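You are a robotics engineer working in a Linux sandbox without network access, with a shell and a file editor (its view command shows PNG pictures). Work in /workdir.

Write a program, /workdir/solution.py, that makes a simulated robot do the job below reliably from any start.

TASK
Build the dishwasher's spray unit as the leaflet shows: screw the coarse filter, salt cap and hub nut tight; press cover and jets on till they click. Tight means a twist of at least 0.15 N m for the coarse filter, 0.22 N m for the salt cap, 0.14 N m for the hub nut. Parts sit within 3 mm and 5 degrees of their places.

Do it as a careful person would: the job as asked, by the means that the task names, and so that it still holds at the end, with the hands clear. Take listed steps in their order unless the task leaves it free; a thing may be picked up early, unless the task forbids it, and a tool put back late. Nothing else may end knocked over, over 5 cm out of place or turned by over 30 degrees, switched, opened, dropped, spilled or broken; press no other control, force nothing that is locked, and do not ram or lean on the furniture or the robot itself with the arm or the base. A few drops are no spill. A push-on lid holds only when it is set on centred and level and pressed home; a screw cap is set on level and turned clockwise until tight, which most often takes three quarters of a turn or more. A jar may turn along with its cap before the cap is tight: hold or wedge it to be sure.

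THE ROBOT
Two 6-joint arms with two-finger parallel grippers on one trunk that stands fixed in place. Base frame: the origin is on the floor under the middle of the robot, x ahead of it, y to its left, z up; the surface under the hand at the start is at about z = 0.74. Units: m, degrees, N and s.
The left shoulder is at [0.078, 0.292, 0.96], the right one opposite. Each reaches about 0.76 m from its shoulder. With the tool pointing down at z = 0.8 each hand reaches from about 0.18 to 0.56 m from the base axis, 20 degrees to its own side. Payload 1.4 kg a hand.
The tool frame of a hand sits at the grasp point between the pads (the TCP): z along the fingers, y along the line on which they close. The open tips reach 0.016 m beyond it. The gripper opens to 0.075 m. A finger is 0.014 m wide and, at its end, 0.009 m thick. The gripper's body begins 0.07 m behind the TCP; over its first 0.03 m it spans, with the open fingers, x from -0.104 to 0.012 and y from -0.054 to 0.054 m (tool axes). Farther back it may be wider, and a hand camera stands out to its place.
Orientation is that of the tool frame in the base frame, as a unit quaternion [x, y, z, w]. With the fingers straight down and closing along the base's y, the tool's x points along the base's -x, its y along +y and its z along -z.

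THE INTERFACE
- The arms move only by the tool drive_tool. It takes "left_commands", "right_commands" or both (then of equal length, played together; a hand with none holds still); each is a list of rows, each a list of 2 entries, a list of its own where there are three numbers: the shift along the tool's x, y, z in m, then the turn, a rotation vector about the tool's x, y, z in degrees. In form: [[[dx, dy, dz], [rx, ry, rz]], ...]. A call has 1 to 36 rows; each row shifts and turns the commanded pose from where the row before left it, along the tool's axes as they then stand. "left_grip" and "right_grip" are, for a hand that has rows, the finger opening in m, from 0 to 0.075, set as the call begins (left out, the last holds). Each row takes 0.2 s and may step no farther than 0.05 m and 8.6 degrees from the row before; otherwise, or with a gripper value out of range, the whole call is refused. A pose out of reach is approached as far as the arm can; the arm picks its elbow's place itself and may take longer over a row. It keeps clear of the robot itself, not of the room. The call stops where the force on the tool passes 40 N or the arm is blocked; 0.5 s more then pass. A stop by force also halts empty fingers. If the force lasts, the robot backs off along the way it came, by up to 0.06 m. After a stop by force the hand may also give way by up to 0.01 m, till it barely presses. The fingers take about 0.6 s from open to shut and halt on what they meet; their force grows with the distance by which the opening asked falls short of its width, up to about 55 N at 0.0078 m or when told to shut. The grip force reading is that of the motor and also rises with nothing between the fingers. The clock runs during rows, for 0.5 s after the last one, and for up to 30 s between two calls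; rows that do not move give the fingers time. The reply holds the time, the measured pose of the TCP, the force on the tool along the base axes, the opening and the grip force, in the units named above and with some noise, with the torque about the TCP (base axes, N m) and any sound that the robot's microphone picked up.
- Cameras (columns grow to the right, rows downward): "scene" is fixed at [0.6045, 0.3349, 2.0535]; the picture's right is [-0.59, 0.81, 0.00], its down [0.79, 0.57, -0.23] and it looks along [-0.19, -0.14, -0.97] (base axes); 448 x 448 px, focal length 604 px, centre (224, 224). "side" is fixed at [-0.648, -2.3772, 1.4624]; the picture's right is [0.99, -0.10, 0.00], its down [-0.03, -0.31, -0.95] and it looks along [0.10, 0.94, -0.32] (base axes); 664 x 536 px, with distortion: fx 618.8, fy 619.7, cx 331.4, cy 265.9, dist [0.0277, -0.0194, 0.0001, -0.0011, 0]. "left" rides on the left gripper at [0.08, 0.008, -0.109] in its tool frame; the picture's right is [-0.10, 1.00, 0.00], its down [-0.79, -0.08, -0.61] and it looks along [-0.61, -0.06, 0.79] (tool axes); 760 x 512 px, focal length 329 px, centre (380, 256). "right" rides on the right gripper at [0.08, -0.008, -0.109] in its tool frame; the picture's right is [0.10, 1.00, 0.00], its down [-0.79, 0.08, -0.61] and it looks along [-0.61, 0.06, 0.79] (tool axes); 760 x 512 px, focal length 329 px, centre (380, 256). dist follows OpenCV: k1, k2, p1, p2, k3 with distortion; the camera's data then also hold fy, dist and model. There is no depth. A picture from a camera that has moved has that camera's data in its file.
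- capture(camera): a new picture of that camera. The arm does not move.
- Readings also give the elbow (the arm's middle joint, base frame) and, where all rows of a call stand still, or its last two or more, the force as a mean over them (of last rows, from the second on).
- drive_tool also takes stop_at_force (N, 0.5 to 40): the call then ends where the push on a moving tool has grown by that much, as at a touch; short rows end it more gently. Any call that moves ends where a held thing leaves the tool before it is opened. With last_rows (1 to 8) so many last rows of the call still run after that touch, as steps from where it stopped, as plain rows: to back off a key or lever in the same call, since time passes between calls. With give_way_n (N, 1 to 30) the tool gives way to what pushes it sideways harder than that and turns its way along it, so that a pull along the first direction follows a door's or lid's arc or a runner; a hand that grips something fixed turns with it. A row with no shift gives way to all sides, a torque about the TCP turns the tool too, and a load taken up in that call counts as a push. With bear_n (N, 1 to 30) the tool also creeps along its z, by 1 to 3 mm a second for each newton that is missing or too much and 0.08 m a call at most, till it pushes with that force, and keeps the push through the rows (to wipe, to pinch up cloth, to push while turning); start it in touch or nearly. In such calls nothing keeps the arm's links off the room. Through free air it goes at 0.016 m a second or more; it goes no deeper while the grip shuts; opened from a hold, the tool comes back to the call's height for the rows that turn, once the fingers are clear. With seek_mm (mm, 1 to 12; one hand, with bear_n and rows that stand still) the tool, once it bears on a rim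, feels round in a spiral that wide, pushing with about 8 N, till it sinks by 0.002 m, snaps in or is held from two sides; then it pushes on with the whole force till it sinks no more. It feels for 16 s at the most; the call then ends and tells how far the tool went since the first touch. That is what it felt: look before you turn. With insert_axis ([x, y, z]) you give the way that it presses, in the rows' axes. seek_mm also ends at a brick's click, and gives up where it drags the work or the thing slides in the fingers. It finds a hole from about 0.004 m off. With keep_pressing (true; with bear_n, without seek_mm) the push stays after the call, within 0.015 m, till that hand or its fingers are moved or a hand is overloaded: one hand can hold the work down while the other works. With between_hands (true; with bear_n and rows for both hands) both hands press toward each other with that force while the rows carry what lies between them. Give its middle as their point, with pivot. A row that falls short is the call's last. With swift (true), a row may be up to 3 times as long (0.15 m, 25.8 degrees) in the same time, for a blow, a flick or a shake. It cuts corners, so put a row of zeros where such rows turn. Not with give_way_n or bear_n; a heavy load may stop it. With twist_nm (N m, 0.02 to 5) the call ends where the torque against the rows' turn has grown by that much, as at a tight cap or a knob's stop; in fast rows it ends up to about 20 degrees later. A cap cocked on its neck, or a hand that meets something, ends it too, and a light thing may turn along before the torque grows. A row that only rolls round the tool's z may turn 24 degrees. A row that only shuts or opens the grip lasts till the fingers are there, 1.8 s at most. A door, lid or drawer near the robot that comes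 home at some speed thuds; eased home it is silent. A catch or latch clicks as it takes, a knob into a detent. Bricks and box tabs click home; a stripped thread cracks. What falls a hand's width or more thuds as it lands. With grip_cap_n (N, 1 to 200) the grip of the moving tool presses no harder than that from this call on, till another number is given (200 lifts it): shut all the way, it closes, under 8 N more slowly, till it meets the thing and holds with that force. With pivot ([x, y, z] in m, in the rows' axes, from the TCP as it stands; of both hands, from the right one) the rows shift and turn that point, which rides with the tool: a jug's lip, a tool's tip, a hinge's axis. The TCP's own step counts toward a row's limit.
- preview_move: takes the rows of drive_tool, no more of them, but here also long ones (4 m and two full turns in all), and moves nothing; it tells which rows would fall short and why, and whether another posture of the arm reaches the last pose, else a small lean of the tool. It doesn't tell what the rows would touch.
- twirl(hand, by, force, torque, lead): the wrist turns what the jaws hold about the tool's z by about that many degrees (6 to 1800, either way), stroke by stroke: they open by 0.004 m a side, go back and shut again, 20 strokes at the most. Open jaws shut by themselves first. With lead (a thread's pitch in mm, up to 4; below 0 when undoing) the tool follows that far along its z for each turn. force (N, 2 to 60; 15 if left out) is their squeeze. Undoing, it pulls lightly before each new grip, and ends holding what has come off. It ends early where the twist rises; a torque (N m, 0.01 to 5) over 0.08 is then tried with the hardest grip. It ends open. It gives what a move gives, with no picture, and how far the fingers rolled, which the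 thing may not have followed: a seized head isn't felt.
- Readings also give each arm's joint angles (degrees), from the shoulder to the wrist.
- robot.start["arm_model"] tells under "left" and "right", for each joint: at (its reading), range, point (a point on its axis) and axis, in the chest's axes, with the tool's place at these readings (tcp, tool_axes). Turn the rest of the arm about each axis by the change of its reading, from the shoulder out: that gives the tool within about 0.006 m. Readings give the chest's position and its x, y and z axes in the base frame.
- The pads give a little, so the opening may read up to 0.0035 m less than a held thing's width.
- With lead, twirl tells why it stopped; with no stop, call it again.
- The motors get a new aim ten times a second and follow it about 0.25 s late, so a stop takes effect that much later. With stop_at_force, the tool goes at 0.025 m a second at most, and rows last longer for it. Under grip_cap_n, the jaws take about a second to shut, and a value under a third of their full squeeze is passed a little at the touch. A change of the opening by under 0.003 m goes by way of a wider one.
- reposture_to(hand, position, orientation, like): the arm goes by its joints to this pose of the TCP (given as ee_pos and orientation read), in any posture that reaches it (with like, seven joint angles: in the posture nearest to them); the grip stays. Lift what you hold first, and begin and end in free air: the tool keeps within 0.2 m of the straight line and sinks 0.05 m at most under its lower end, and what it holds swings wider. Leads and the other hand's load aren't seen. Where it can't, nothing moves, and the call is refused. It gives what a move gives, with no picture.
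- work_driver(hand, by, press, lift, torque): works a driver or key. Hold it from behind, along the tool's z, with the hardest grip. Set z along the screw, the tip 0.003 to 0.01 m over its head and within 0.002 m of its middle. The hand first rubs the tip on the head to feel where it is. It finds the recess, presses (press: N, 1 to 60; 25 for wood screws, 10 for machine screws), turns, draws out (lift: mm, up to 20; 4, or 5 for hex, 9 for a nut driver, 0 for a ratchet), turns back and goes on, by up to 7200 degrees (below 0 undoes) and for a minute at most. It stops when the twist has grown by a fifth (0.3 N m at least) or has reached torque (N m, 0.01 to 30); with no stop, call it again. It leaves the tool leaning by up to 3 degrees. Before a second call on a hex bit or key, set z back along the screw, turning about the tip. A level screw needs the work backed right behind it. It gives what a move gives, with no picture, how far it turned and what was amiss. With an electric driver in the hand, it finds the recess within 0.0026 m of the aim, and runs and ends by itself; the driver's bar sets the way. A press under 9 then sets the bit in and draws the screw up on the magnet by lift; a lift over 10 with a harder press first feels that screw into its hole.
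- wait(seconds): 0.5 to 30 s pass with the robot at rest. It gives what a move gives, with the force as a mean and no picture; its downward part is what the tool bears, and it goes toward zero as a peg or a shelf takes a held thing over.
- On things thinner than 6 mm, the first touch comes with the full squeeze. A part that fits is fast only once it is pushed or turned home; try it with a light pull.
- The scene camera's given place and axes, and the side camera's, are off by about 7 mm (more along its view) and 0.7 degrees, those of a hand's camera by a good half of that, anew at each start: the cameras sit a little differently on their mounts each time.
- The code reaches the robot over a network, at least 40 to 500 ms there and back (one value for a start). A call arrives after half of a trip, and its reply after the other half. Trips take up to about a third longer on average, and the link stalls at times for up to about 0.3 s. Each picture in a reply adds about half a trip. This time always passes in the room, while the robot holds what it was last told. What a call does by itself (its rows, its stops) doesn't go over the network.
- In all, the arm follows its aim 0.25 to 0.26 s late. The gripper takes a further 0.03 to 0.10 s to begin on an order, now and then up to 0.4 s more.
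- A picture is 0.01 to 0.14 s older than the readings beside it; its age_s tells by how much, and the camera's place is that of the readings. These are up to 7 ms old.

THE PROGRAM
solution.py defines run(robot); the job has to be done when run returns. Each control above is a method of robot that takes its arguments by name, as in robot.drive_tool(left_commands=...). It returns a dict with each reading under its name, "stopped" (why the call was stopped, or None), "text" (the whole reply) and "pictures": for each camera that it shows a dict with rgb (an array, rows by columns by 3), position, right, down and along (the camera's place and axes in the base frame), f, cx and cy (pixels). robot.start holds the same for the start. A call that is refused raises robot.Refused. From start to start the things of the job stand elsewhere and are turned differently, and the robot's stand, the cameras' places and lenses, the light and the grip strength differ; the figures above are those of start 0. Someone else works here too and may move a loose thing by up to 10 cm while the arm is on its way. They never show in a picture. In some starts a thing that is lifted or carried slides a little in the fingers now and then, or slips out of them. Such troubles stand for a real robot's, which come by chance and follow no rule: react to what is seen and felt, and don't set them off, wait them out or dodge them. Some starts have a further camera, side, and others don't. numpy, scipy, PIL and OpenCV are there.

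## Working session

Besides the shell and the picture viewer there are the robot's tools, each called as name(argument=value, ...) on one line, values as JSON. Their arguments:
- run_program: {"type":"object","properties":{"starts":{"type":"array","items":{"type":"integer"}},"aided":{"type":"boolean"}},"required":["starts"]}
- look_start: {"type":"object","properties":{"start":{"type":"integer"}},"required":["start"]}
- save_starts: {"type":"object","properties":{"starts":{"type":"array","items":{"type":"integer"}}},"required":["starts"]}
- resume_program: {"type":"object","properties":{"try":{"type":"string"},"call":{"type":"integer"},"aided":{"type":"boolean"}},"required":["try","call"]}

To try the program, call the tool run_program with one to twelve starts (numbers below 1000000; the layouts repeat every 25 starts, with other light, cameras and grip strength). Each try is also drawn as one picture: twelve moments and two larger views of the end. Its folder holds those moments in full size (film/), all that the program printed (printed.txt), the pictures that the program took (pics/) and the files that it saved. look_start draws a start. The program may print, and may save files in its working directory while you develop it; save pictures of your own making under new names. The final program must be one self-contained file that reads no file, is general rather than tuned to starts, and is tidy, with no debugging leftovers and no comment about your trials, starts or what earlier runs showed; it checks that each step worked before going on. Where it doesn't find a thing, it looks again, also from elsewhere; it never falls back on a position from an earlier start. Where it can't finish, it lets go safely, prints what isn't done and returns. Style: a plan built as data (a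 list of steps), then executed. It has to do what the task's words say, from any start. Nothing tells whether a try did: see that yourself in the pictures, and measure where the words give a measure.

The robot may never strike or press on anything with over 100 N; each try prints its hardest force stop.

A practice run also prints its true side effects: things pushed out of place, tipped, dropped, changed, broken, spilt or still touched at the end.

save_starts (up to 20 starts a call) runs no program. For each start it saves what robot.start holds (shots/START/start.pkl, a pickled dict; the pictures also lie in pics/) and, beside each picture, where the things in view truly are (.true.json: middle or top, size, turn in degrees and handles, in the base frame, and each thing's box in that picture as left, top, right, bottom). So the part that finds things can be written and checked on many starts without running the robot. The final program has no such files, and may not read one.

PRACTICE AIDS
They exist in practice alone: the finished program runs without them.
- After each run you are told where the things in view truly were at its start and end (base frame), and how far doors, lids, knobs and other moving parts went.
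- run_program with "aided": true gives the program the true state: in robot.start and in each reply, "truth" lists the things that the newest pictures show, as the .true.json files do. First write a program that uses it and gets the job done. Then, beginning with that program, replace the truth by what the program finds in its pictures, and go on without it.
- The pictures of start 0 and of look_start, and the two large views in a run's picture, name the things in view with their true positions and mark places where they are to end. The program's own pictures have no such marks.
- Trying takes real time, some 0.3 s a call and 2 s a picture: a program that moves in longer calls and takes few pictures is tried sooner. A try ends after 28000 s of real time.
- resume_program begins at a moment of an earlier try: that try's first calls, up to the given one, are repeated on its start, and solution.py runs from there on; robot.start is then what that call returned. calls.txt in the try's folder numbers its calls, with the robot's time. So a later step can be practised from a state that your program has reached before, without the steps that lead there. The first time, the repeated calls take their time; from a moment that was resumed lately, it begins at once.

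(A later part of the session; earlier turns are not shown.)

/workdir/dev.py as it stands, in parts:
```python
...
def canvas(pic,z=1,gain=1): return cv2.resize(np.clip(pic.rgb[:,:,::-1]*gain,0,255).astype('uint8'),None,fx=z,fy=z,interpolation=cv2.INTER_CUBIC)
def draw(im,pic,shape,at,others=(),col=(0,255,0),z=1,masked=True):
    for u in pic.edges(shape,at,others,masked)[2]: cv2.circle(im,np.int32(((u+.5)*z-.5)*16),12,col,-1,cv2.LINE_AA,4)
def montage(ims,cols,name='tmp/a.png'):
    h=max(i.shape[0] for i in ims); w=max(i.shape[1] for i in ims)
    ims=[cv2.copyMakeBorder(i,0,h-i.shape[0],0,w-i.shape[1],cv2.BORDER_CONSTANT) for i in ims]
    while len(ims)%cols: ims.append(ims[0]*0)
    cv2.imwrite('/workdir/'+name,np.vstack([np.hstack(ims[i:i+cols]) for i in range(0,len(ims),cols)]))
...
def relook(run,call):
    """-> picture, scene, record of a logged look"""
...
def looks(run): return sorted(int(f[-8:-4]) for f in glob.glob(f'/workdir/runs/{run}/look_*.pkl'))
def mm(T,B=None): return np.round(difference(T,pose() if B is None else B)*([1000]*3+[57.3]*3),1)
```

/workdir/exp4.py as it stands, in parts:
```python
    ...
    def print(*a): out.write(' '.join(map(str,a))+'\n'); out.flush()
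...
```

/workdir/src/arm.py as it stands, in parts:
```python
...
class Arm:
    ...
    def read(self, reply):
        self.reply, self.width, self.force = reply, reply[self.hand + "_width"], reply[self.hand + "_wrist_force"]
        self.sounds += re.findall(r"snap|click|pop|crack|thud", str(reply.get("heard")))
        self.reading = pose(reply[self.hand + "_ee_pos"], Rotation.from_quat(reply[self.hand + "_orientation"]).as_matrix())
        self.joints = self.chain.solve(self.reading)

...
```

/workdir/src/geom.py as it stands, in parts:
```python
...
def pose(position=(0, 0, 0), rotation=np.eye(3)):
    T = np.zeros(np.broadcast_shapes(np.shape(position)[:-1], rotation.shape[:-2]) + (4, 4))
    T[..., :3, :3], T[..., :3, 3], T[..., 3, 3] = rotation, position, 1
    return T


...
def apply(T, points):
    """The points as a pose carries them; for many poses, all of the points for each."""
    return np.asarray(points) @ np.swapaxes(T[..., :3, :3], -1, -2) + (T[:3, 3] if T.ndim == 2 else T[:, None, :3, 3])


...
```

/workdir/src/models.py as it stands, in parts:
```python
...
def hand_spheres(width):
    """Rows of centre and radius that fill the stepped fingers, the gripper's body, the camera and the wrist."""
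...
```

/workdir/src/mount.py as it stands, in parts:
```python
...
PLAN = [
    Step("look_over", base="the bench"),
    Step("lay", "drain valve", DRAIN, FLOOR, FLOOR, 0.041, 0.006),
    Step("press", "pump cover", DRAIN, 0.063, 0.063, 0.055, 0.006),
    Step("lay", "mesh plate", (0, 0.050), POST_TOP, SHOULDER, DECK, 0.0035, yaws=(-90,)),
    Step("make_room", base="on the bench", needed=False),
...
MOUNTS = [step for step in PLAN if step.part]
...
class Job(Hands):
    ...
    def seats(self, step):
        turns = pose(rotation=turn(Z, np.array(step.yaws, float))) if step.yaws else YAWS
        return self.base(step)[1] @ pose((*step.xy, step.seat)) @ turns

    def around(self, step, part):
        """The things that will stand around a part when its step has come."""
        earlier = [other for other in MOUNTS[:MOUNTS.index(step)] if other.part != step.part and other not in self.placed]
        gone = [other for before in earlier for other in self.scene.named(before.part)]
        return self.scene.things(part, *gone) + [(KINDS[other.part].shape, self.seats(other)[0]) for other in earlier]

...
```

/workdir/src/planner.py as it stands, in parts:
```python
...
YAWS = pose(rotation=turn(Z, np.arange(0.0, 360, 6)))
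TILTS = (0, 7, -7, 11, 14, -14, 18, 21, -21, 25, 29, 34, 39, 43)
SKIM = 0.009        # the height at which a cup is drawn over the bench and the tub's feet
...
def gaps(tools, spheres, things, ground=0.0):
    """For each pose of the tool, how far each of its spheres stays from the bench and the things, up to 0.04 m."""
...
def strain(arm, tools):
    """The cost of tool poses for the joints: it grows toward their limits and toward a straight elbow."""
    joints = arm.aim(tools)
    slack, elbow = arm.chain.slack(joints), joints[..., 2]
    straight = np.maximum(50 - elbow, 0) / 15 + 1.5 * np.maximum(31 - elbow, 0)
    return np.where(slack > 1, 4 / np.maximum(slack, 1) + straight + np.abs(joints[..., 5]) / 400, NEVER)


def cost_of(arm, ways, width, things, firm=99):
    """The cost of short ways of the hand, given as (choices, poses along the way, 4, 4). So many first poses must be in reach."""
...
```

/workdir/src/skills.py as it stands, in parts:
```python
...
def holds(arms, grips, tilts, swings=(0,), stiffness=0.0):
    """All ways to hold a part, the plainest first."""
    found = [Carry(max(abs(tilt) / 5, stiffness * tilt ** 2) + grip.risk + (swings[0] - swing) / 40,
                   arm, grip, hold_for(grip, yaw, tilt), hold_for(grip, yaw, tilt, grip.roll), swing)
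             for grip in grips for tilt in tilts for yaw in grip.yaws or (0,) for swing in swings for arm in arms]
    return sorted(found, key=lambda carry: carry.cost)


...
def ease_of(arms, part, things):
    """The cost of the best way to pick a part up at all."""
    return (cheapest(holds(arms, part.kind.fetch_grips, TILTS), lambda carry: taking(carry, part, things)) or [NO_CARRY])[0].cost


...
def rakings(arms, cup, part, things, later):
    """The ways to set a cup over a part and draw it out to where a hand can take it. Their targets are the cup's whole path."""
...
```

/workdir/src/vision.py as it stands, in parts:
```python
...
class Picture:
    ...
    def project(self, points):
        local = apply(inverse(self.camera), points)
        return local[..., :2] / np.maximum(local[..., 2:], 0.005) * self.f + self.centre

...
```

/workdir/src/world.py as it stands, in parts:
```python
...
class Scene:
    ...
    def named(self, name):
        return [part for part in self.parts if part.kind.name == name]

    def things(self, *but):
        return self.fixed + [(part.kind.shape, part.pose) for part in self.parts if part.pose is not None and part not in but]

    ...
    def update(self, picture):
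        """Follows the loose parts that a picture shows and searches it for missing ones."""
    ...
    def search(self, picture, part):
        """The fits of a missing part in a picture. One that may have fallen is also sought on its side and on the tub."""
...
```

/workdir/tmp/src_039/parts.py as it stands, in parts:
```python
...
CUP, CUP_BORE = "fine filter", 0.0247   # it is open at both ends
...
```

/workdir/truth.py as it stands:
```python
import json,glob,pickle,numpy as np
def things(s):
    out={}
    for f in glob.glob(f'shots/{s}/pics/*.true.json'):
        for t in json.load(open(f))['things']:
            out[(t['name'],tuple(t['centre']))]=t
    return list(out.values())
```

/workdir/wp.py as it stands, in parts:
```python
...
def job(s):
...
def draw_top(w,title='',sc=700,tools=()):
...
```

```bash
cd /workdir; cat wpa.sh wp.py vt.py dev.py an61.py
```

```text
(python3 wp.py $(seq 0 12) > tmp/w0.txt 2>&1 &  python3 wp.py $(seq 13 24) > tmp/w1.txt 2>&1; wait); cat tmp/w0.txt tmp/w1.txt
from an8 import *
def note(*a): pass
import dev; dev.note=note
MIX=int(os.environ.get('MIX',0))
SEED=int(os.environ.get('SEED',0))
def job(s):
    r=R(); r.start=pickle.load(open(f'shots/{s}/start.pkl','rb')); tub,parts=layout(s)
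    if tub is None: tub=pose((.41,.185,.74),turn(Z,float(TUB19)))
    own=tub
    if MIX:
        tub=layout((s+MIX)%25)[0]
        if tub is None: tub=pose((.41,.185,.74),turn(Z,float(TUB19)))
    w=Job(r); w.calibration.place=np.r_[tub[:2,3],heading(tub)]
    rng=np.random.default_rng(s*100+SEED)
    for a in w.arms: a.calibrate(rng.normal(size=len(Arm.DOUBT))*Arm.DOUBT*(SEED>0),tub)
    S=w.scene=Scene(inverse(tub))
    for n,T in parts:
        free=[p for p in S.named(n) if p.pose is None]
        if free: free[0].pose=inverse(own)@T
    return w
TUB19=-0.4
def draw_top(w,title='',sc=700,tools=()):
    tub=w.calibration.tub; im=np.full((int(.55*sc),int(1.1*sc),3),235,np.uint8)
    def px(P): return np.c_[(.55-P[...,1].ravel())*sc,(.65-P[...,0].ravel())*sc]
    cv2.rectangle(im,tuple(np.int32(px(np.array([.168,.43,0]))[0])),tuple(np.int32(px(np.array([0,-.43,0]))[0])),(90,90,90),-1)
    for shape,at in w.scene.things():
        if shape is TRUNK: continue
        T=tub@at; col=(0,0,0)
        for p in w.scene.parts:
            if p.pose is at: col={'orange jet':(0,120,255),'drain valve':(0,0,255),'salt cap':(0,160,0),'hub nut':(255,0,0),'fine filter':(255,120,0),'white jet':(200,0,200),'pump cover':(200,0,200)}.get(p.kind.name,(80,80,80))
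        for lo,hi in shape.boxes:
            P=apply(T,[(lo[0],lo[1],0),(hi[0],lo[1],0),(hi[0],hi[1],0),(lo[0],hi[1],0)]); cv2.polylines(im,[np.int32(px(P))],True,col,1,cv2.LINE_AA)
        for x,y,_,r,lo,hi in shape.tubes: cv2.circle(im,tuple(np.int32(px(apply(T,(x,y,0)))[0])),int(r*sc+.5),col,1 if r>.017 else -1,cv2.LINE_AA)
    return cv2.putText(im,title,(4,18),0,.6,(0,0,200),2)
def tag(c,direct,step=None): return '%s%.0f'%(c.arm.hand[0].upper() if direct else c.arm.hand[0],c.cost)+('r%d'%c.grip.roll if c.grip.roll else '')+('t%.0f'%np.degrees(np.arccos(-c.hold[2,2])) if c.hold[2,2]>-.9 or c.swing and c.hold[2,2]>-.99 else '')+('s%d'%c.swing if 0<c.swing<195 else '')+('P' if c.grip in BLADE_GRIPS else '')+('W' if c.grip.width==.038 else '')+('a%d'%(c.grip.xy[0]*1000) if c.grip.xy[0] and not c.grip.yaws else '')+('h' if c.grip.risk in(5,8,10,19,11,13,22) and not c.grip.yaws and c.grip.height>.008 else '')
def pk(w,part,c): row.append('>'+part.kind.name.split()[0]+':'+tag(c,False)); c.arm.part=part
def la(w,arm,target): arm.part.pose=target; arm.part=None
def rk(w,cup,part,uses):
    c=w.fetch(cup,uses); c.arm.part=None; row.append('RAKE %s %s '%(np.round(part.pose[:2,3]*1000),np.round(c.target[:,:2,3]*1000).tolist())); part.pose=trailing(c.target[:,:3,3],part); cup.pose=None; c.arm.part,c.arm.grip,c.arm.hold=cup,c.grip,c.hold; w.put_down(c.arm)
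row=[]
Job.pick=pk; Job.lay_aside=la; Job.rake=rk; Job.turn_blade=lambda w,g,*a:(w.spin(g),row.append("TURN%.0f"%g)); Job.survey=lambda *a:None
if __name__=='__main__':
  for s in map(int,sys.argv[1:]):
    w=job(s); row=[]; t=time.process_time()
    for p in w.scene.parts:
        if p.pose is None and p.kind.grips: p.pose=pose((.15,-.33,0))
    for step in PLAN:
        if step.action=='make_room': row.append('['); w.make_room(step); row.append(']')
        if not step.part: continue
        parts=[p for p in w.scene.named(step.part) if p.loose and p.pose is not None]
        part=min(parts,key=lambda part: np.linalg.norm(part.pose[:3,3]-w.seats(step)[0,:3,3]))
        try:
            h=NO_CARRY if step.base=='tub' else w.pair(step,part)
            if h.cost>8 and step.base!='tub': row.append('H%.0f'%h.cost)
            c=w.fetch(part,lambda:w.mounts(step,part,helper=h)); row.pop()
            if len(tag(c,True))>2: row.append(step.part.split()[0]+':'+tag(c,True))
        except Failure as f: row.append('FAIL '+step.part+str(np.round(part.pose[:2,3]*1000)))
        part.pose,part.loose,w.placed[step]=w.seats(step)[0],False,part
    print(s,'%.0fs'%(time.process_time()-t),' '.join(row),flush=True)
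# survey regression: vt.py run...
from wp import *
import re
for run in sys.argv[1:]:
    run=os.path.basename(run); s=int(run.split('start')[1]); tub,parts=layout(s%25)
    first=int(re.search(r'\[(\d+) \d+s\] =====',open(f'runs/{run}/notes.txt').read()).group(1))
    L=[c for c in looks(run) if c<=first][2:]; S=None; t=time.process_time(); out=[]
    last=pickle.load(open(f'runs/{run}/look_{L[-1]:04d}.pkl','rb'))
    if tub is None: tub=last['tub']
    S=Scene(inverse(last['tub'])); true=[(n,inverse(tub)@T) for n,T in parts]
    for c in L:
        pic,_,d=relook(run,c)
        for p in S.update(pic):
            e=min([np.linalg.norm((p.pose-T)[:2,3]) for n,T in true if n==p.kind.name] or [9])
            if e>.02: out.append('%d:%s%s'%(c,p.kind.name,mm(p.pose)[:2]))
    print(run,len(L),'%.0fs'%(time.process_time()-t),'missing',[p.kind.name for p in S.parts if p.pose is None],'false',out,flush=True)
import os; os.environ['OMP_NUM_THREADS']=os.environ['OPENBLAS_NUM_THREADS']='1'
import pickle,sys,glob,time
for _m in open('/workdir/src/ORDER').read().split(): exec(compile(open(f'/workdir/src/{_m}.py').read(),f'src/{_m}.py','exec'))
np.set_printoptions(precision=2,suppress=True,linewidth=200)
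def read(pic): return pose(pic['position'],Rotation.from_matrix(np.array([pic['right'],pic['down'],pic['along']]).T).as_matrix())
def MOUNT(h):
    s=1 if h=='left' else -1
    return pose((.08,s*.00786,-.109),Rotation.from_matrix([[-s*.0974,-.787,-.6092],[.99525,-s*.0772,-s*.0594],[0,-.6121,.7908]]).as_matrix())
def canvas(pic,z=1,gain=1): return cv2.resize(np.clip(pic.rgb[:,:,::-1]*gain,0,255).astype('uint8'),None,fx=z,fy=z,interpolation=cv2.INTER_CUBIC)
def draw(im,pic,shape,at,others=(),col=(0,255,0),z=1,masked=True):
    for u in pic.edges(shape,at,others,masked)[2]: cv2.circle(im,np.int32(((u+.5)*z-.5)*16),12,col,-1,cv2.LINE_AA,4)
def montage(ims,cols,name='tmp/a.png'):
    h=max(i.shape[0] for i in ims); w=max(i.shape[1] for i in ims)
    ims=[cv2.copyMakeBorder(i,0,h-i.shape[0],0,w-i.shape[1],cv2.BORDER_CONSTANT) for i in ims]
    while len(ims)%cols: ims.append(ims[0]*0)
    cv2.imwrite('/workdir/'+name,np.vstack([np.hstack(ims[i:i+cols]) for i in range(0,len(ims),cols)]))
from truth import things as _things
def layout(s):
    """true poses: tub, list of (name, pose)"""
    T={}
    for k in (s%25,s%25+25):
        for t in _things(k): T[t['name'],tuple(t['centre'])]=t
    T=list(T.values()); T=[t for i,t in enumerate(T) if not any(u['name']==t['name'] and np.linalg.norm(np.subtract(u['centre'],t['centre']))<.005 for u in T[:i])]
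    P=lambda t:pose((*t['centre'][:2],t['foot_top_z'][0]),turn(Z,float(t['yaw'])))
    c=[t for t in T if t['name']=='crumb catcher']
    tub=P(c[0])@pose((-.41,.05,0),turn(Z,90.)) if c else None
    return tub,[(t['name'],P(t)) for t in T]
cv2.setNumThreads(1)
_sums={}
def relook(run,call):
    """-> picture, scene, record of a logged look"""
    d=pickle.load(open(f'/workdir/runs/{run}/look_{call:04d}.pkl','rb'))
    if run not in _sums: _sums[run]={int(cv2.imread(f).sum()):f for f in glob.glob(f'/workdir/runs/{run}/pics/*t.png')}
    d['shot']['rgb']=cv2.imread(_sums[run][d['sum']])[:,:,::-1]
    S=Scene(inverse(d['tub']))
    for p,T,l in zip(S.parts,d['poses'],d['loose']): p.pose,p.loose=T,l
    d['tool']=d['camera']@inverse(d['mount'])
    return Picture(d['shot'],d['camera'],d['mount'],d['width']),S,d
def looks(run): return sorted(int(f[-8:-4]) for f in glob.glob(f'/workdir/runs/{run}/look_*.pkl'))
def mm(T,B=None): return np.round(difference(T,pose() if B is None else B)*([1000]*3+[57.3]*3),1)
from dev import *
def best_views(run, target, after, n=2, ang=0.6):
    out=[]
    for c in looks(run):
        if c<after: continue
        d=pickle.load(open(f'runs/{run}/look_{c:04d}.pkl','rb'))
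        t=apply(inverse(d['tub']),target); loc=apply(inverse(d['camera']),t)
        a,b=loc[:2]/loc[2]
        if loc[2]>0 and abs(a)<.8 and -.65<b<-.1: out.append((np.linalg.norm(loc),c,t))
    return sorted(out,key=lambda o:o[0])[:n]
if __name__=='__main__':
    ims=[]
    for run,target,after in (('038_start133',(0.364,0.327,0.829),523),):
        for _,c,t in best_views(run,np.array(target),after,4):
            p,S,d=relook(run,c); print(run,c,t); ims.append(canvas(p))
    montage(ims,2)
```

```bash
cd /workdir; python3 - <<'E'
s=open('vt.py').read()
s=s.replace("    for c in L:\n","    for p in S.parts: p.upset=bool(int(os.environ.get('UPSET',0)))\n    for c in L:\n")
s=s.replace("        for p in S.update(pic):\n","        S.update(pic)\n        for p in [p for p in S.parts if p.pose is not None]:\n            if p.kind.tipped: out.append('%d:%s tipped %d'%(c,p.kind.name,p.kind.tipped))\n")
open('vt.py','w').write(s)
E
(python3 wp.py $(seq 0 24) > tmp/w0.txt 2>&1 &) ; UPSET=1 timeout 500 python3 vt.py runs/038_*
```

```text
038_start125 9 76s missing [] false []
038_start126 8 120s missing [] false ['8:washer rest[  92.7 -239.3]', '8:white jet tipped 90', '11:washer rest[  94.2 -236.3]', '11:white jet tipped 90', '14:washer rest[  94.2 -236.3]', '14:white jet tipped 90', '19:washer rest[ 100.3 -238.7]', '19:white jet tipped 90', '22:washer rest[ 100.3 -238.7]', '22:white jet tipped 90', '25:washer rest[ 100.3 -238.7]', '25:white jet tipped 90', '29:washer rest[  93.  -232.9]', '29:white jet tipped 90', '34:washer rest[  93.  -232.9]', '34:white jet tipped 90']
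038_start128 11 99s missing [] false ['11:washer rest[  71.7 -184.9]', '14:washer rest[  71.7 -184.9]', '18:washer rest[  71.7 -184.9]', '21:washer rest[  71.7 -184.9]', '25:washer rest[  71.7 -184.9]', '28:washer rest[  71.7 -184.9]', '32:washer rest[  71.7 -184.9]', '37:washer rest[  71.7 -184.9]', '41:washer rest[  71.7 -184.9]', '46:washer rest[  71.4 -183.8]']
038_start129 7 123s missing ['white jet'] false ['8:washer rest[ -39. -299.]', '8:pump cover[148.8 -32.2]', '8:drain valve[ -67.3 -178.4]', '8:white jet[-112.5 -248.6]', '8:white jet[-129.2  -27.7]', '11:washer rest[ -39. -299.]', '11:coarse filter[ 13.6 201.6]', '11:drain valve[ -67.3 -178.4]', '11:white jet[-112.5 -248.6]', '11:white jet[-129.2  -27.7]', '14:washer rest[ -39. -299.]', '14:coarse filter[ 13.6 201.6]', '14:white jet[-129.2  -27.7]', '17:coarse filter[ 13.6 201.6]']
```

```bash
cd /workdir; cat > an64.py <<'E'
from dev import *
def test(run,calls,name,idx=0):
    ims=[]
    for c in calls:
        pic,S,d=relook(run,c); p=S.named(name)[idx]; p.pose=None; p.loose=True; p.upset=True
        t=time.process_time(); fits=list(S.search(pic,p))
        print(run,c,'%.1fs'%(time.process_time()-t),[(f.kind.tipped,round(f.share,2),f.count,mm(f.pose)[[0,1,2,5]]) for f in fits],flush=True)
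        if fits:
            f=max(fits,key=lambda f:f.share); im=canvas(pic,3); draw(im,pic,f.kind.shape,f.pose,z=3); u=np.int32(pic.project(apply(f.pose,(0,0,.01)))*3); r=int(3*329*(f.kind.radius+.015)/np.linalg.norm(pic.camera[:3,3]-f.pose[:3,3]))
            im=cv2.copyMakeBorder(im,r,r,r,r,cv2.BORDER_CONSTANT); ims.append(cv2.resize(im[u[1]:u[1]+2*r,u[0]:u[0]+2*r],(260,260)))
    return ims
if __name__=='__main__':
    ims=[]
    ims+=test('038_start131',[c for c in looks('038_start131') if c>198][:8],'fine filter')
    ims+=test('038_start141',[c for c in looks('038_start141') if c>277][:8],'pump cover')
    ims+=test('038_start133',[599,680,693,788],'spray arm')
    ims+=test('038_start147',[888,1063],'orange jet',0)
    montage(ims,5)
E
python3 an64.py; cat tmp/w0.txt
```

```text
038_start131 202 1.9s []
038_start131 205 1.6s []
038_start131 209 1.4s []
038_start131 213 1.6s [(90, np.float64(0.88), 53, array([ -56.2,  191.8,   -0. , -173.8]))]
038_start131 220 2.0s []
038_start131 224 1.6s []
038_start131 227 1.9s []
038_start131 232 1.7s []
038_start141 283 6.5s []
038_start141 289 4.7s []
038_start141 292 7.2s []
038_start141 295 3.7s [(90, np.float64(0.95), 73, array([ -20.6, -320.7,    0. , -112.5]))]
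038_start141 299 5.3s []
038_start141 302 6.8s []
038_start141 308 3.4s []
038_start141 311 6.3s []
038_start133 599 1.0s []
038_start133 680 1.0s []
038_start133 693 0.8s []
038_start133 788 0.8s []
038_start147 888 1.9s []
038_start147 1063 2.0s []
0 28s mesh:L10 [ >fine:l6 RAKE [-93.  42.] [[-108.0, 43.0], [-111.0, 43.0], [-111.0, 193.0], [-68.0, 218.0]]  ] >coarse:l8t29 salt:R12t20s150 >orange:r9 white:R10
1 11s [ ] coarse:L10t20 salt:R7t10s150 >white:r6
2 15s [ ] >coarse:r5 salt:R10t20 >orange:l6 >white:r7
3 34s >pump:r10 [ >orange:r8 ] >fine:r12t43 >fine:l11t39 >coarse:l19h salt:R6t10 >bearing:r13 >spray:l16t34P >hub:r8 >orange:r5 >white:r7
4 46s >mesh:l35W mesh:L25 [ >fine:r8 >fine:l2 RAKE [-97.  55.] [[-111.0, 56.0], [-111.0, 56.0], [-111.0, 191.0], [-68.0, 216.0]]  >fine:l2 RAKE [-106.  -15.] [[-111.0, -15.0], [-111.0, -15.0], [-111.0, -120.0], [-86.0, -163.0]]  ] coarse:L5t10 salt:R4t10 >white:r10 >white:r11
5 25s >pump:l21r-15 [ >orange:r59a3 ] >fine:r11 coarse:L6t10 salt:R4t10 hub:L10t20 >white:l9 >white:r6
6 30s [ >fine:l18 RAKE [-101.   55.] [[-111.0, 55.0], [-111.0, 55.0], [-111.0, 160.0], [-86.0, 203.0]]  ] >coarse:r8 salt:R4t10 >orange:l9 white:L11
7 23s drain:R11 >pump:l17t34 [ >white:r9 ] >fine:r16t39 coarse:L5t10 salt:R6t10 >hub:r6 >orange:r6 >white:r12t34
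8 26s >pump:r7 [ >white:l19a3 ] >fine:l10t29 >coarse:r8 salt:L4t10 >bearing:r9 >spray:l14P >hub:r10t29
9 22s [ ] >coarse:r12t34 >salt:r11t29 salt:L4s150 >bearing:r10 >spray:l14P >orange:r9 >white:r7
10 32s >pump:r18h [ ] >coarse:r10 salt:R4t10 hub:R5t10 FAIL orange jet[-127.   39.] >white:r7
11 19s >drain:r5 [ ] >fine:l10t34 >coarse:r12t29 >salt:r13t29 salt:L4s150 >spray:l12P >orange:r9 >white:r7
12 23s >drain:r5 >pump:r18t34 >mesh:l12 [ ] >coarse:r8 >salt:r11 salt:L4s150 >spray:l14P >hub:r6 >orange:l12t34 >white:r7
13 17s >mesh:l11 [ >white:l11 ] salt:R9t20 >hub:r6 >orange:l7
14 15s pump:L11 [ ] >coarse:l12t39 >salt:r11t34 salt:L3s150 >hub:r6 >orange:r13a3 >white:r7
15 15s >pump:l15t34 [ ] fine:L11 >coarse:r8 salt:R7s70 >hub:r7 >orange:r8 >white:r7
16 16s >drain:r16t39 >pump:r22t39h pump:R29t34 [ >salt:l12 ] >fine:l13t43 coarse:L5t10 salt:L4t10 >bearing:r10 >spray:l15t34P >hub:r7 >white:r7
17 16s >mesh:l11 [ ] >fine:l10t34 >coarse:l5 salt:L3s150 >bearing:r10 >spray:l13P >hub:r6 >orange:r12a3
18 13s mesh:L13 [ >orange:l12 ] >coarse:r7 salt:R4t10 hub:R5t10 >white:r7
19 11s >drain:r5 [ ] >coarse:l12t39 salt:R13t20s70 >spray:l14P >white:r7
20 21s >pump:r8 >mesh:l12 [ >fine:l8t29 RAKE [ 91. -32.] [[106.0, -32.0], [107.0, -32.0], [122.0, -32.0], [147.0, -32.0]]  ] coarse:L6t10 >salt:r12t34 salt:L4s150 >spray:l13P >hub:r6 >orange:l10 >white:r10
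21 6s pump:L10 [ ] >salt:r11t29 salt:L3s150
22 23s >pump:r14h >mesh:l40t43 mesh:L29t34W [ ] >coarse:r13 coarse:R5t10 salt:R4t10 >spray:r24t29P TURN180 >orange:r14a3 TURN360
23 24s >mesh:l11 [ ] >fine:r12t34 >coarse:r11t34 salt:R4t10 >spray:l13P hub:R7t10 >orange:r17a3 >orange:r10t29 >white:r11 >white:r7
24 11s [ ] salt:L9t20 >hub:r10 >orange:r5 >white:r7
```

```bash
cd /workdir; ls runs | tail -45 | tr '\n' ' '; grep -h "=====\|FAIL\|rake" runs/036_start110/notes.txt | cut -c1-260 | head -60
```

```text
034_start7 034_start9 035_start13 035_start2 035_start24 035_start7 036_start100 036_start101 036_start103 036_start104 036_start105 036_start106 036_start108 036_start110 036_start116 036_start117 036_start120 036_start122 037_start102 037_start107 037_start109 037_start111 037_start112 037_start113 037_start114 037_start115 037_start118 037_start119 037_start121 037_start123 038_start125 038_start126 038_start128 038_start129 038_start130 038_start131 038_start133 038_start135 038_start141 038_start142 038_start145 038_start147 039_start135 040_start7 041_start7 [115 295s] ===== drain valve 6.3 right Grip(width=0.018, height=0.014, yaws=(), xy=(0, 0), mounts=True, risk=0, roll=0) tilt 10 0 [ -25.8 -326.5    0.    -0.    -0.    36. ] [-36.  40.  44.]
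[262 610s] FAILURE press pump cover it is nowhere to be seen
[358 842s] FAILURE press pump cover it is nowhere to be seen
[458 1077s] FAILURE press pump cover it is nowhere to be seen
```

```bash
cd /workdir; cat > an65.py <<'E'
from wp import *
w=job(10); cup=w.scene.named(CUP)[0]
for p in w.scene.parts: print(p.kind.name, None if p.pose is None else mm(p.pose)[[0,1,5]])
for p in w.scene.named('orange jet'):
    print(ease_of(w.arms,p,w.scene.things(p)))
    step=[s for s in MOUNTS if s.part=='orange jet'][-1]
    print(len(rakings(w.arms,cup,p,w.scene.things(p,cup),w.around(step,p))))
cv2.imwrite('tmp/a.png',draw_top(w,'10',1000))
E
python3 an65.py
```

```text
mesh plate [ 30. 249. 161.]
spray arm [200. 237. -92.]
washer rest None
fine filter [ 131.    1. -139.]
coarse filter [ 188. -182. -112.]
salt cap [ 195. -314. -172.]
salt seal [  -2. -193.  -92.]
bearing washer [  -5. -267.  -92.]
hub nut [ 134. -390.   99.]
pump cover [-116. -261.   90.]
drain valve [ -25. -324.  -15.]
orange jet [ -85. -128. -107.]
orange jet [-127.   39.  -26.]
white jet [  69. -139.  158.]
white jet [  81. -291.   88.]
5.409992221207039
8
1000.0
0
```

```bash
cd /workdir; grep -h "^10 " tmp/w*.txt; ls tmp/*.txt | head -30; grep -l "orange" runs/*start10/notes.txt runs/*start35/notes.txt 2>/dev/null; for r in runs/*start10 runs/*start35; do echo $r; grep -h "=====\|FAIL" $r/notes.txt | grep -i "orange\|FAIL\|fine" | cut -c1-260; done
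```

```text
10 32s >pump:r18h [ ] >coarse:r10 salt:R4t10 hub:R5t10 FAIL orange jet[-127.   39.] >white:r7
10 26s >pump:r18h mesh:L10 [ >fine:l15 RAKE [-127.   39.] [[-112.0, 39.0], [-111.0, 39.0], [-111.0, 204.0], [-68.0, 229.0]]  ] >coarse:r10 salt:R6s70 hub:R6t10 >white:r9
tmp/mix11.txt
tmp/mix3.txt
tmp/mix7.txt
tmp/resume.txt
tmp/seed1.txt
tmp/seed2.txt
tmp/seed3.txt
tmp/seed4.txt
tmp/v0.txt
tmp/v1.txt
tmp/w0.txt
tmp/w0_old.txt
tmp/w1.txt
tmp/w1_old.txt
runs/012_start10/notes.txt
runs/032_start10/notes.txt
runs/010_start10
runs/012_start10
runs/032_start10
[86 219s] FAILURE lay drain valve the fingers did not close on it
[90 225s] FAILURE lay drain valve it is not where it was
[247 521s] ===== fine filter 4.0 left Grip(width=0.056, height=0.057, yaws=(), xy=(0, 0), mounts=True, roll=0) tilt 0 0 [130.8   0.8  -0.   -0.    0.  -90. ] [ 0. 95. 23.]
[625 1360s] ===== orange jet 5.1 left Grip(width=0.016, height=0.004, yaws=(), xy=(0, 0), mounts=True, roll=0) tilt 0 0 [ -84.9 -127.8    0.     0.     0.   -78. ] [  -0. -130.  120.]
[671 1450s] FAILURE press orange jet it has not stayed in its place
[699 1518s] ===== orange jet 20.4 right Grip(width=0.016, height=0.004, yaws=(), xy=(0, 0), mounts=True, roll=-7) tilt 7 0 [  71.1 -120.6   -0.    -0.     0.   -66. ] [   9. -360.    0.]
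[724 1574s] ===== orange jet 3.2 right Grip(width=0.016, height=0.004, yaws=(), xy=(0, 0), mounts=True, roll=0) tilt 0 0 [   9.1 -359.7    0.     0.     0.    11.9] [  18. -129.  120.]
[757 1634s] FAILURE press orange jet it does not click
[767 1656s] FAILURE press orange jet no hand can bring it to its place
[768 1660s] FAILURE press orange jet no hand can bring it to its place
[769 1665s] FAILURE press orange jet no hand can bring it to its place
[769 1665s] FAILURE press orange jet no hand can bring it to its place
runs/*start35grep: runs/*start35/notes.txt: No such file or directory
```

View /workdir/tmp/a.png

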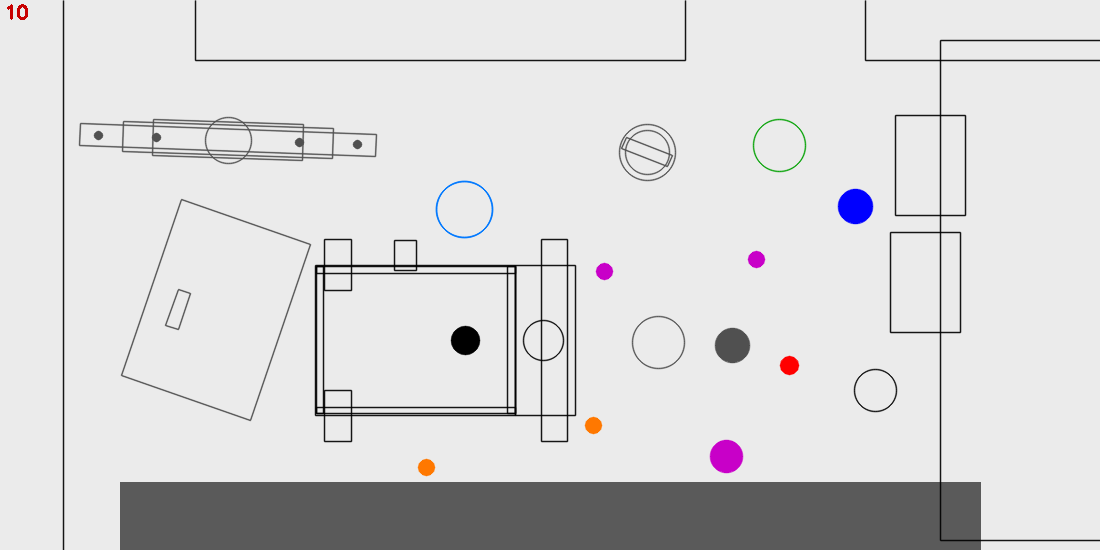

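```bash
cd /workdir; cat > an65.py <<'E'
from wp import *
import dev
w=job(10); cup=w.scene.named(CUP)[0]
for step in PLAN[1:4]:
    part=w.scene.named(step.part)[0]; part.pose,part.loose,w.placed[step]=w.seats(step)[0],False,part
p=w.scene.named('orange jet')[1]
things=w.scene.things(p,cup)
path=np.array([[-112.0, 39.0,0], [-111.0, 39.0,0], [-111.0, 204.0,0], [-68.0, 229.0,0]])/1000
stops = np.array([*path, path[0] + 0.11 * Z, path[0] + 0.05 * Z, *np.linspace(path[1], path[2], 4)[1:3]]) + SKIM * Z
places = pose(stops, YAWS[::2, None, :3, :3])
print(mm(w.scene.fixed[3][1]))
for c in holds(w.arms,cup.kind.grips,TILTS)[:16]:
    costs=cost_of(c.arm,places@c.hold,c.grip.opening,things); k=costs.argmin()
    sp=hand_spheres(c.grip.opening); g=gaps(places[k]@c.hold,sp,things)
    print(c.arm.hand,mm(c.hold)[3:],c.cost,costs.min().round(1),k*12,np.round(g.min(1)*1000,1),sp[g.min(0).argmin()]*1000, strain(c.arm,places[k]@c.hold).round(1))
E
python3 an65.py
```

```text
[-310.  -85. -740.    0.    0.    0.]
left [  0. 180.   0.] 0.0 1000.0 84 [-21.6 -20.6 -20.6  14.8  40.   -9.  -20.6 -20.6] [  3.5   48.04 -17.     5.  ] [1000.  1000.     0.4    0.3 1000.  1000.     1.     0.5]
right [  0. 180.   0.] 0.0 1000.0 204 [-31.  -31.  -31.4 -11.   40.    1.2 -31.  -31. ] [-91. -41. -74.  17.] [1000. 1000. 1000. 1000. 1000. 1000. 1000. 1000.]
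left [  0. 173.   0.] 1.4 1000.0 72 [-21.3 -20.3 -20.3  14.3  40.   -8.6 -20.3 -20.3] [  3.5   48.04 -17.     5.  ] [1000.  1000.     0.4    0.3 1000.  1000.     0.6    0.4]
right [  0. 173.   0.] 1.4 1000.0 192 [-23.8 -22.8 -22.8  -1.7  40.    5.2 -22.8 -22.8] [-45.   -48.04 -17.     5.  ] [1000.  1000.  1000.  1000.  1000.  1000.     2.5 1000. ]
left [  -0. -173.   -0.] 1.4 1000.0 84 [-21.3 -20.3 -20.3  15.4  40.   -8.5 -20.3 -20.3] [  3.5   48.04 -17.     5.  ] [1000.  1000.     0.4    0.3 1000.  1000.     0.6    0.4]
right [  -0. -173.   -0.] 1.4 1000.0 204 [-35.9 -35.9 -38.4 -19.5  40.   -1.3 -35.9 -35.9] [-91. -41. -74.  17.] [1000. 1000. 1000. 1000. 1000. 1000. 1000. 1000.]
left [  0. 169.   0.] 2.2 1000.0 72 [-21.9 -20.9 -20.9  13.3  40.   -8.4 -20.9 -20.9] [  3.5   48.04 -17.     5.  ] [1000.  1000.     0.4    0.3 1000.  1000.     0.8    0.4]
right [  0. 169.   0.] 2.2 1000.0 192 [-21.5 -20.5 -20.5   3.9  40.    7.4 -20.5 -20.5] [-45.   -48.04 -17.     5.  ] [1000. 1000. 1000. 1000. 1000. 1000. 1000. 1000.]
left [  0. 166.   0.] 2.8 1000.0 72 [-22.3 -21.3 -21.3  12.5  40.   -8.2 -21.3 -21.3] [  3.5   48.04 -17.     5.  ] [1000.  1000.     0.4    0.3 1000.  1000.     1.2    0.4]
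right [  0. 166.   0.] 2.8 1000.0 192 [-19.4 -18.6 -18.6   8.4  40.    9.  -18.6 -18.6] [-45.   -48.04 -17.     5.  ] [1000. 1000. 1000. 1000. 1000. 1000. 1000. 1000.]
left [  -0. -166.   -0.] 2.8 1000.0 96 [-28.6 -28.6 -28.6   4.2  29.6  -8.1 -28.6 -28.6] [-73.    53.54 -39.     7.  ] [1000.  1000.     0.4    0.3 1000.  1000.     0.9    0.5]
right [  -0. -166.   -0.] 2.8 1000.0 24 [-7.9 -7.2  9.7 38.2 40.   8.7 -7.2 -7.2] [-27.   -38.04   1.     4.8 ] [1000. 1000. 1000. 1000. 1000. 1000. 1000. 1000.]
left [  0. 162.   0.] 3.6 1000.0 72 [-22.9 -21.9 -21.9  11.5  40.   -8.  -21.9 -21.9] [  3.5   48.04 -17.     5.  ] [1000.  1000.     0.4    0.3 1000.  1000.  1000.     0.5]
right [  0. 162.   0.] 3.6 1000.0 192 [-16.5 -15.9 -15.9  14.4  40.   11.  -15.9 -15.9] [-45.   -48.04 -17.     5.  ] [1000. 1000. 1000. 1000. 1000. 1000. 1000. 1000.]
left [  0. 159.   0.] 4.2 1000.0 60 [-21.8 -20.8 -20.8   7.3  40.   -7.1 -20.8 -20.8] [  3.5   48.04 -17.     5.  ] [1000.  1000.     0.4    0.3 1000.  1000.     0.7    0.4]
right [  0. 159.   0.] 4.2 1000.0 192 [-14.6 -13.8 -13.8  19.   40.   12.6 -13.8 -13.8] [-45.   -48.04 -17.     5.  ] [1000. 1000. 1000. 1000. 1000. 1000. 1000. 1000.]
```

```bash
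cd /workdir; cat >> an65.py <<'E'
print()
for c in holds(w.arms,cup.kind.grips,TILTS):
    sp=hand_spheres(c.grip.opening)
    for k in range(len(places)):
        st=strain(c.arm,places[k]@c.hold)
        if st.max()<100:
            g=gaps(places[k]@c.hold,sp,things)
            if g.min()>-.008: print(c.arm.hand,mm(c.hold)[4],k*12,np.round(g.min(1)*1000,1),sp[g.min(0).argmin()]*1000,st.max().round(1),cost_of(c.arm,places[k:k+1]@c.hold,c.grip.opening,things))
E
python3 an65.py | tail -n +18; grep -n "rake" runs/03[5-9]*/notes.txt | awk -F: '{print $1}' | uniq -c
```

```text
left 180.0 24 [-3.8 -3.8 -5.4 28.2 40.   8.7 -3.8 -3.8] [  82.   10. -104.   20.] 0.3 [1037.12]
left -173.0 0 [-3.7 -3.8 -5.8 30.4 40.  23.8  4.7  4.7] [  84.    0. -126.   24.] 0.3 [1046.65]
left -173.0 12 [-6.6 -7.4 -2.4 34.  40.  16.  -2.6 -2.6] [-88.   -53.04 -55.     8.  ] 0.3 [1067.76]
left -173.0 24 [-6.3 -6.3  4.  36.7 40.   8.7 -6.3 -6.3] [-27.   -38.04   1.     4.8 ] 0.3 [1025.42]
left -173.0 36 [-5.7 -5.1 -4.7 38.3 40.   2.2 -5.1 -5.1] [  4.5   53.54 -39.     7.  ] 0.4 [1067.9]
left -173.0 324 [-5.7 -5.1 -4.7 14.5 40.   2.2 -5.1 -4.7] [  4.5  -53.54 -39.     7.  ] 0.3 [1070.48]
left -173.0 336 [-6.3 -6.3 -1.3 17.1 40.   8.7 -6.3  5.2] [-27.    38.04   1.     4.8 ] 0.3 [1038.1]
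left -173.0 348 [-1.6 -2.6 -5.2 22.4 40.  16.  -2.6  9.1] [  84.    0. -126.   24.] 0.3 [1039.]
left -166.0 24 [-7.9 -7.2  9.7 38.2 40.   8.7 -7.2 -7.2] [-27.   -38.04   1.     4.8 ] 0.4 [1033.57]
left -166.0 36 [-5.5 -5.7  0.3 40.  40.   2.2 -5.7 -5.7] [-18.   -38.04   1.     4.8 ] 0.4 [1059.89]
left -159.0 12 [-7.5 -7.2 13.5 35.5 40.   7.3 -3.4 -3.4] [-88.   -53.04 -55.     8.  ] 0.4 [1082.27]
left -159.0 36 [-5.7 -6.7  3.3 32.8 40.   2.3 -6.2 -6.2] [-45.   -48.04 -17.     5.  ] 0.4 [1067.91]
left -159.0 48 [-7.9 -6.9 -5.1 11.6 40.  -3.2 -6.9 -7.7] [-18.   -38.04   1.     4.8 ] 0.4 [1082.07]
     20 runs/036_start104/notes.txt
      6 runs/036_start108/notes.txt
      6 runs/036_start120/notes.txt
     11 runs/038_start125/notes.txt
     40 runs/038_start129/notes.txt
      5 runs/038_start131/notes.txt
     31 runs/038_start135/notes.txt
      6 runs/038_start145/notes.txt
```

```bash
cd /workdir; grep -h "=====\|FAIL\|rake" runs/038_start135/notes.txt | sed 's/Grip(.*spare=[0-9.]*)//' | cut -c1-220 | head -70
```

```text
[26 53s] ===== drain valve 6.3 right  tilt 10 0 [ -25. -326.    0.   -0.   -0.   36.] [-36.  40.  44.]
[58 122s] ===== pump cover 18.2 right  tilt 21 0 [-116.6 -261.3    0.    -0.     0.    36. ] [ -83. -200.    0.]
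[80 166s] ===== pump cover 9.8 left  tilt 0 0 [ -85.2 -199.5    0.     0.     0.   -71.9] [-36.  40.  58.]
[98 194s] FAILURE press pump cover the fingers did not close on it 
[99 197s] ===== pump cover 7.3 left  tilt 10 0 [ -80.7 -199.5    0.     0.    -0.   -89.9] [-36.  40.  58.]
[102 201s] FAILURE press pump cover it is not where it was 
[103 204s] ===== pump cover 6.2 right  tilt 10 0 [ -72.7 -280.     0.    -0.     0.    72. ] [-36.  40.  58.]
[212 416s] FAILURE press pump cover it does not go home 
[264 556s] ===== pump cover 6.1 right  tilt 10 0 [  95.9 -219.4    0.    -0.    -0.    30. ] [-36.  40.  58.]
[395 765s] FAILURE press pump cover it does not go home 
[406 791s] ===== pump cover 6.1 right  tilt 10 0 [  37.4 -359.1    0.     0.     0.     6.2] [-36.  40.  58.]
[532 1003s] FAILURE press pump cover it does not go home 
[544 1030s] ===== pump cover 6.1 right  tilt 10 0 [  35.7 -359.1    0.     0.     0.    29.7] [-36.  40.  58.]
[621 1152s] ===== mesh plate 10.4 left  tilt 10 0 [ 29.1 249.8   0.   -0.   -0.  160.9] [ 0. 50. 78.]
[658 1227s] ===== fine filter 15.2 left  tilt 7 0 [133.    1.2   0.    0.   -0.   72. ] [[-112.   38.    9.]
[675 1273s] rake True [-112.   38.   69.] [ 0.4  0.4 -0.3 -0.  -0.2 -0.4] [-0.4, -0.1, 1.1]
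[679 1279s] rake True [-112.   38.   24.] [-0.2  0.1  0.1  0.1  0.1  0.1] [-0.8, 0.5, 0.0]
[686 1287s] rake True [-112.   38.    9.] [ 0.1 -0.2  2.8 -0.2 -0.1  0.1] [0.4, 6.0, 29.2]
[692 1292s] rake True [-111.   38.    9.] [-0.7 -0.2  2.5 -0.4  0.3  0.1] [-1.9, 9.0, 34.2]
[697 1302s] rake False [-111.   66.    9.] [  7.5 -12.8   0.5  -2.6  -1.6   0.8] [-2.9, -10.2, 18.5]
[697 1302s] FAILURE make room on the bench the cup is held up 
[709 1326s] ===== fine filter 14.9 left  tilt 7 0 [-51.3 279.    0.    0.    0.   17.6] [[-112.   38.    9.]
[725 1367s] rake True [-112.   38.   69.] [-0.1  0.2 -1.2 -0.  -0.1 -0.1] [-1.2, 1.7, -0.4]
[726 1371s] rake True [-112.   38.   24.] [-0.4 -0.8  0.2 -0.1 -0.2  0.1] [0.6, 0.1, 0.6]
[733 1379s] rake True [-112.   38.    9.] [-1.9  0.6  3.1 -0.1  0.6 -0.1] [-1.6, 8.4, 30.0]
[736 1382s] rake False [-111.   38.    9.] [-5.9  1.1  7.9 -0.2  1.7 -0.1] [0.2, 0.5, 0.7]
[736 1382s] FAILURE make room on the bench the cup is held up 
[746 1404s] ===== fine filter 14.9 left  tilt 7 0 [-51.1 279.2   0.    0.    0.   -6.1] [[-112.   38.    9.]
[760 1445s] rake True [-112.   38.   69.] [-0.4  0.3 -0.   0.  -0.1  0.4] [0.3, 0.5, -0.5]
[763 1450s] rake True [-112.   38.   24.] [ 0.8  0.4 -0.3  0.1 -0.1  0.1] [0.9, -1.3, -0.6]
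[770 1458s] rake True [-112.   38.    9.] [-0.6  0.4  3.1 -0.2  0.6  0. ] [-1.7, 7.9, 29.0]
[776 1463s] rake True [-111.   38.    9.] [-2.   0.8  2.6  0.2  1.  -0. ] [-2.0, 10.0, 38.1]
[782 1476s] rake False [-111.   66.    9.] [ 9.  -9.6  0.1 -2.1 -1.7  2.1] [-2.7, -11.1, 17.5]
[782 1476s] FAILURE make room on the bench the cup is held up 
[812 1544s] ===== fine filter 6.0 left  tilt 7 0 [-55.1 279.6   0.   -0.    0.  -30. ] [[-112.  106.    9.]
[826 1591s] rake True [-112.  106.   69.] [-0.   0.6  0.5 -0.2 -0.1 -0. ] [-0.3, -1.0, 1.4]
[827 1594s] rake True [-112.  106.   24.] [-0.4 -0.3  0.1  0.2  0.1  0.2] [0.1, 0.5, 0.8]
[834 1603s] rake False [-112.  106.    9.] [-5.   0.4  8.3 -0.6  1.6 -0.2] [-1.1, 0.2, 2.6]
[834 1603s] FAILURE make room on the bench the cup is held up 
[844 1624s] ===== fine filter 6.2 left  tilt 7 0 [-52.  280.3   0.    0.    0.  -54. ] [[-112.  106.    9.]
[858 1667s] rake True [-112.  106.   69.] [ 0.6  0.2 -0.4 -0.1 -0.2  0.3] [-0.6, 1.2, -0.6]
[863 1674s] rake True [-112.  106.   24.] [ 0.   0.4 -0.1  0.  -0.2 -0.1] [1.3, -0.1, -0.6]
[870 1682s] rake False [-112.  106.    9.] [-3.8  0.4  8.4 -0.3  1.4 -0.1] [1.4, 0.5, 1.1]
[870 1682s] FAILURE make room on the bench the cup is held up 
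[881 1704s] ===== fine filter 7.9 left  tilt 7 0 [-53.1 280.1   0.    0.    0.  -78.3] [[-112.  109.    9.]
[899 1755s] rake True [-112.  109.   69.] [ 0.2 -0.9 -0.6 -0.1 -0.1  0.2] [0.3, 0.0, 1.2]
[902 1760s] rake True [-112.  109.   24.] [-0.6  0.2 -0.6  0.1  0.1 -0.2] [-0.2, 0.3, -2.2]
[909 1768s] rake True [-112.  109.    9.] [-2.3  0.6  3.   0.   0.6  0. ] [-2.2, 9.3, 36.1]
[916 1776s] rake False [-112.  109.    9.] [-3.7 -0.2  7.9 -0.7  1.2 -0.1] [-0.3, -0.8, 3.0]
[916 1776s] FAILURE make room on the bench the cup is held up 
[926 1797s] ===== fine filter 6.6 left  tilt 7 0 [ -49.7  279.8    0.    -0.    -0.  -101.7] [[-112.  106.    9.]
[942 1847s] rake True [-112.  106.   69.] [-0.8 -0.1 -0.8  0.   0.2 -0.3] [-0.9, 0.2, -1.1]
[944 1851s] rake True [-112.  106.   24.] [ 0.5 -0.1  0.1 -0.1 -0.2  0.3] [-1.3, 0.0, -0.9]
[950 1858s] rake True [-112.  106.    9.] [-0.8 -0.1  3.1 -0.2  0.7 -0. ] [-0.9, 5.9, 28.8]
[953 1861s] rake False [-112.  106.    9.] [-1.  -1.2  6.3 -0.6  0.5 -0. ] [-0.3, 1.0, 2.3]
[953 1861s] FAILURE make room on the bench the cup is held up 
[963 1883s] ===== fine filter 8.0 left  tilt 7 0 [-51.3 299.2   0.    0.    0.   29.9] [-11. 300.   0.]
[984 1928s] ===== fine filter 6.4 left  tilt 7 0 [-11.6 300.3   0.    0.    0.    5.8] [[-112.  106.    9.]
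[1006 1965s] rake True [-112.  106.   69.] [-0.3  0.1 -1.  -0.  -0.  -0.3] [1.7, -1.4, -0.9]
[1008 1969s] rake True [-112.  106.   24.] [ 0.7 -0.3  0.  -0.1 -0.1  0.2] [-0.4, -0.9, -0.4]
[1014 1977s] rake False [-112.  106.    9.] [-4.7  1.   9.3 -0.3  1.4 -0.1] [0.4, 0.7, 2.4]
[1014 1977s] FAILURE make room on the bench the cup is held up 
[1014 1977s] FAILURE lay fine filter it is nowhere to be seen 
[1042 2042s] ===== fine filter 3.8 left  tilt 0 0 [-61.3 275.3   0.   -0.    0.   48. ] [ 0. 95. 23.]
[1070 2087s] ===== coarse filter 10.3 right  tilt 7 0 [ 188.4 -184.2    0.    -0.    -0.    67.6] [ 149. -100.    0.]
[1099 2136s] ===== coarse filter 5.6 left  tilt 0 195 [150.4 -98.3   0.    0.    0.   36.4] [ 0. 95. 48.]
[1105 2152s] FAILURE screw coarse filter it is not where it was 
[1106 2157s] ===== coarse filter 7.3 left  tilt 0 195 [152.7 -95.6   0.    0.    0.   61.4] [ 0. 95. 48.]
[1156 2249s] ===== salt seal 3.3 right  tilt 0 0 [  -6.2 -195.8   14.     0.    -0.   -48. ] [  0. -78.  78.]
[1191 2302s] ===== salt cap 6.0 right  tilt 0 70 [ 192.9 -317.8    0.    -0.    -0.    12. ] [  0. -78.  83.]
```

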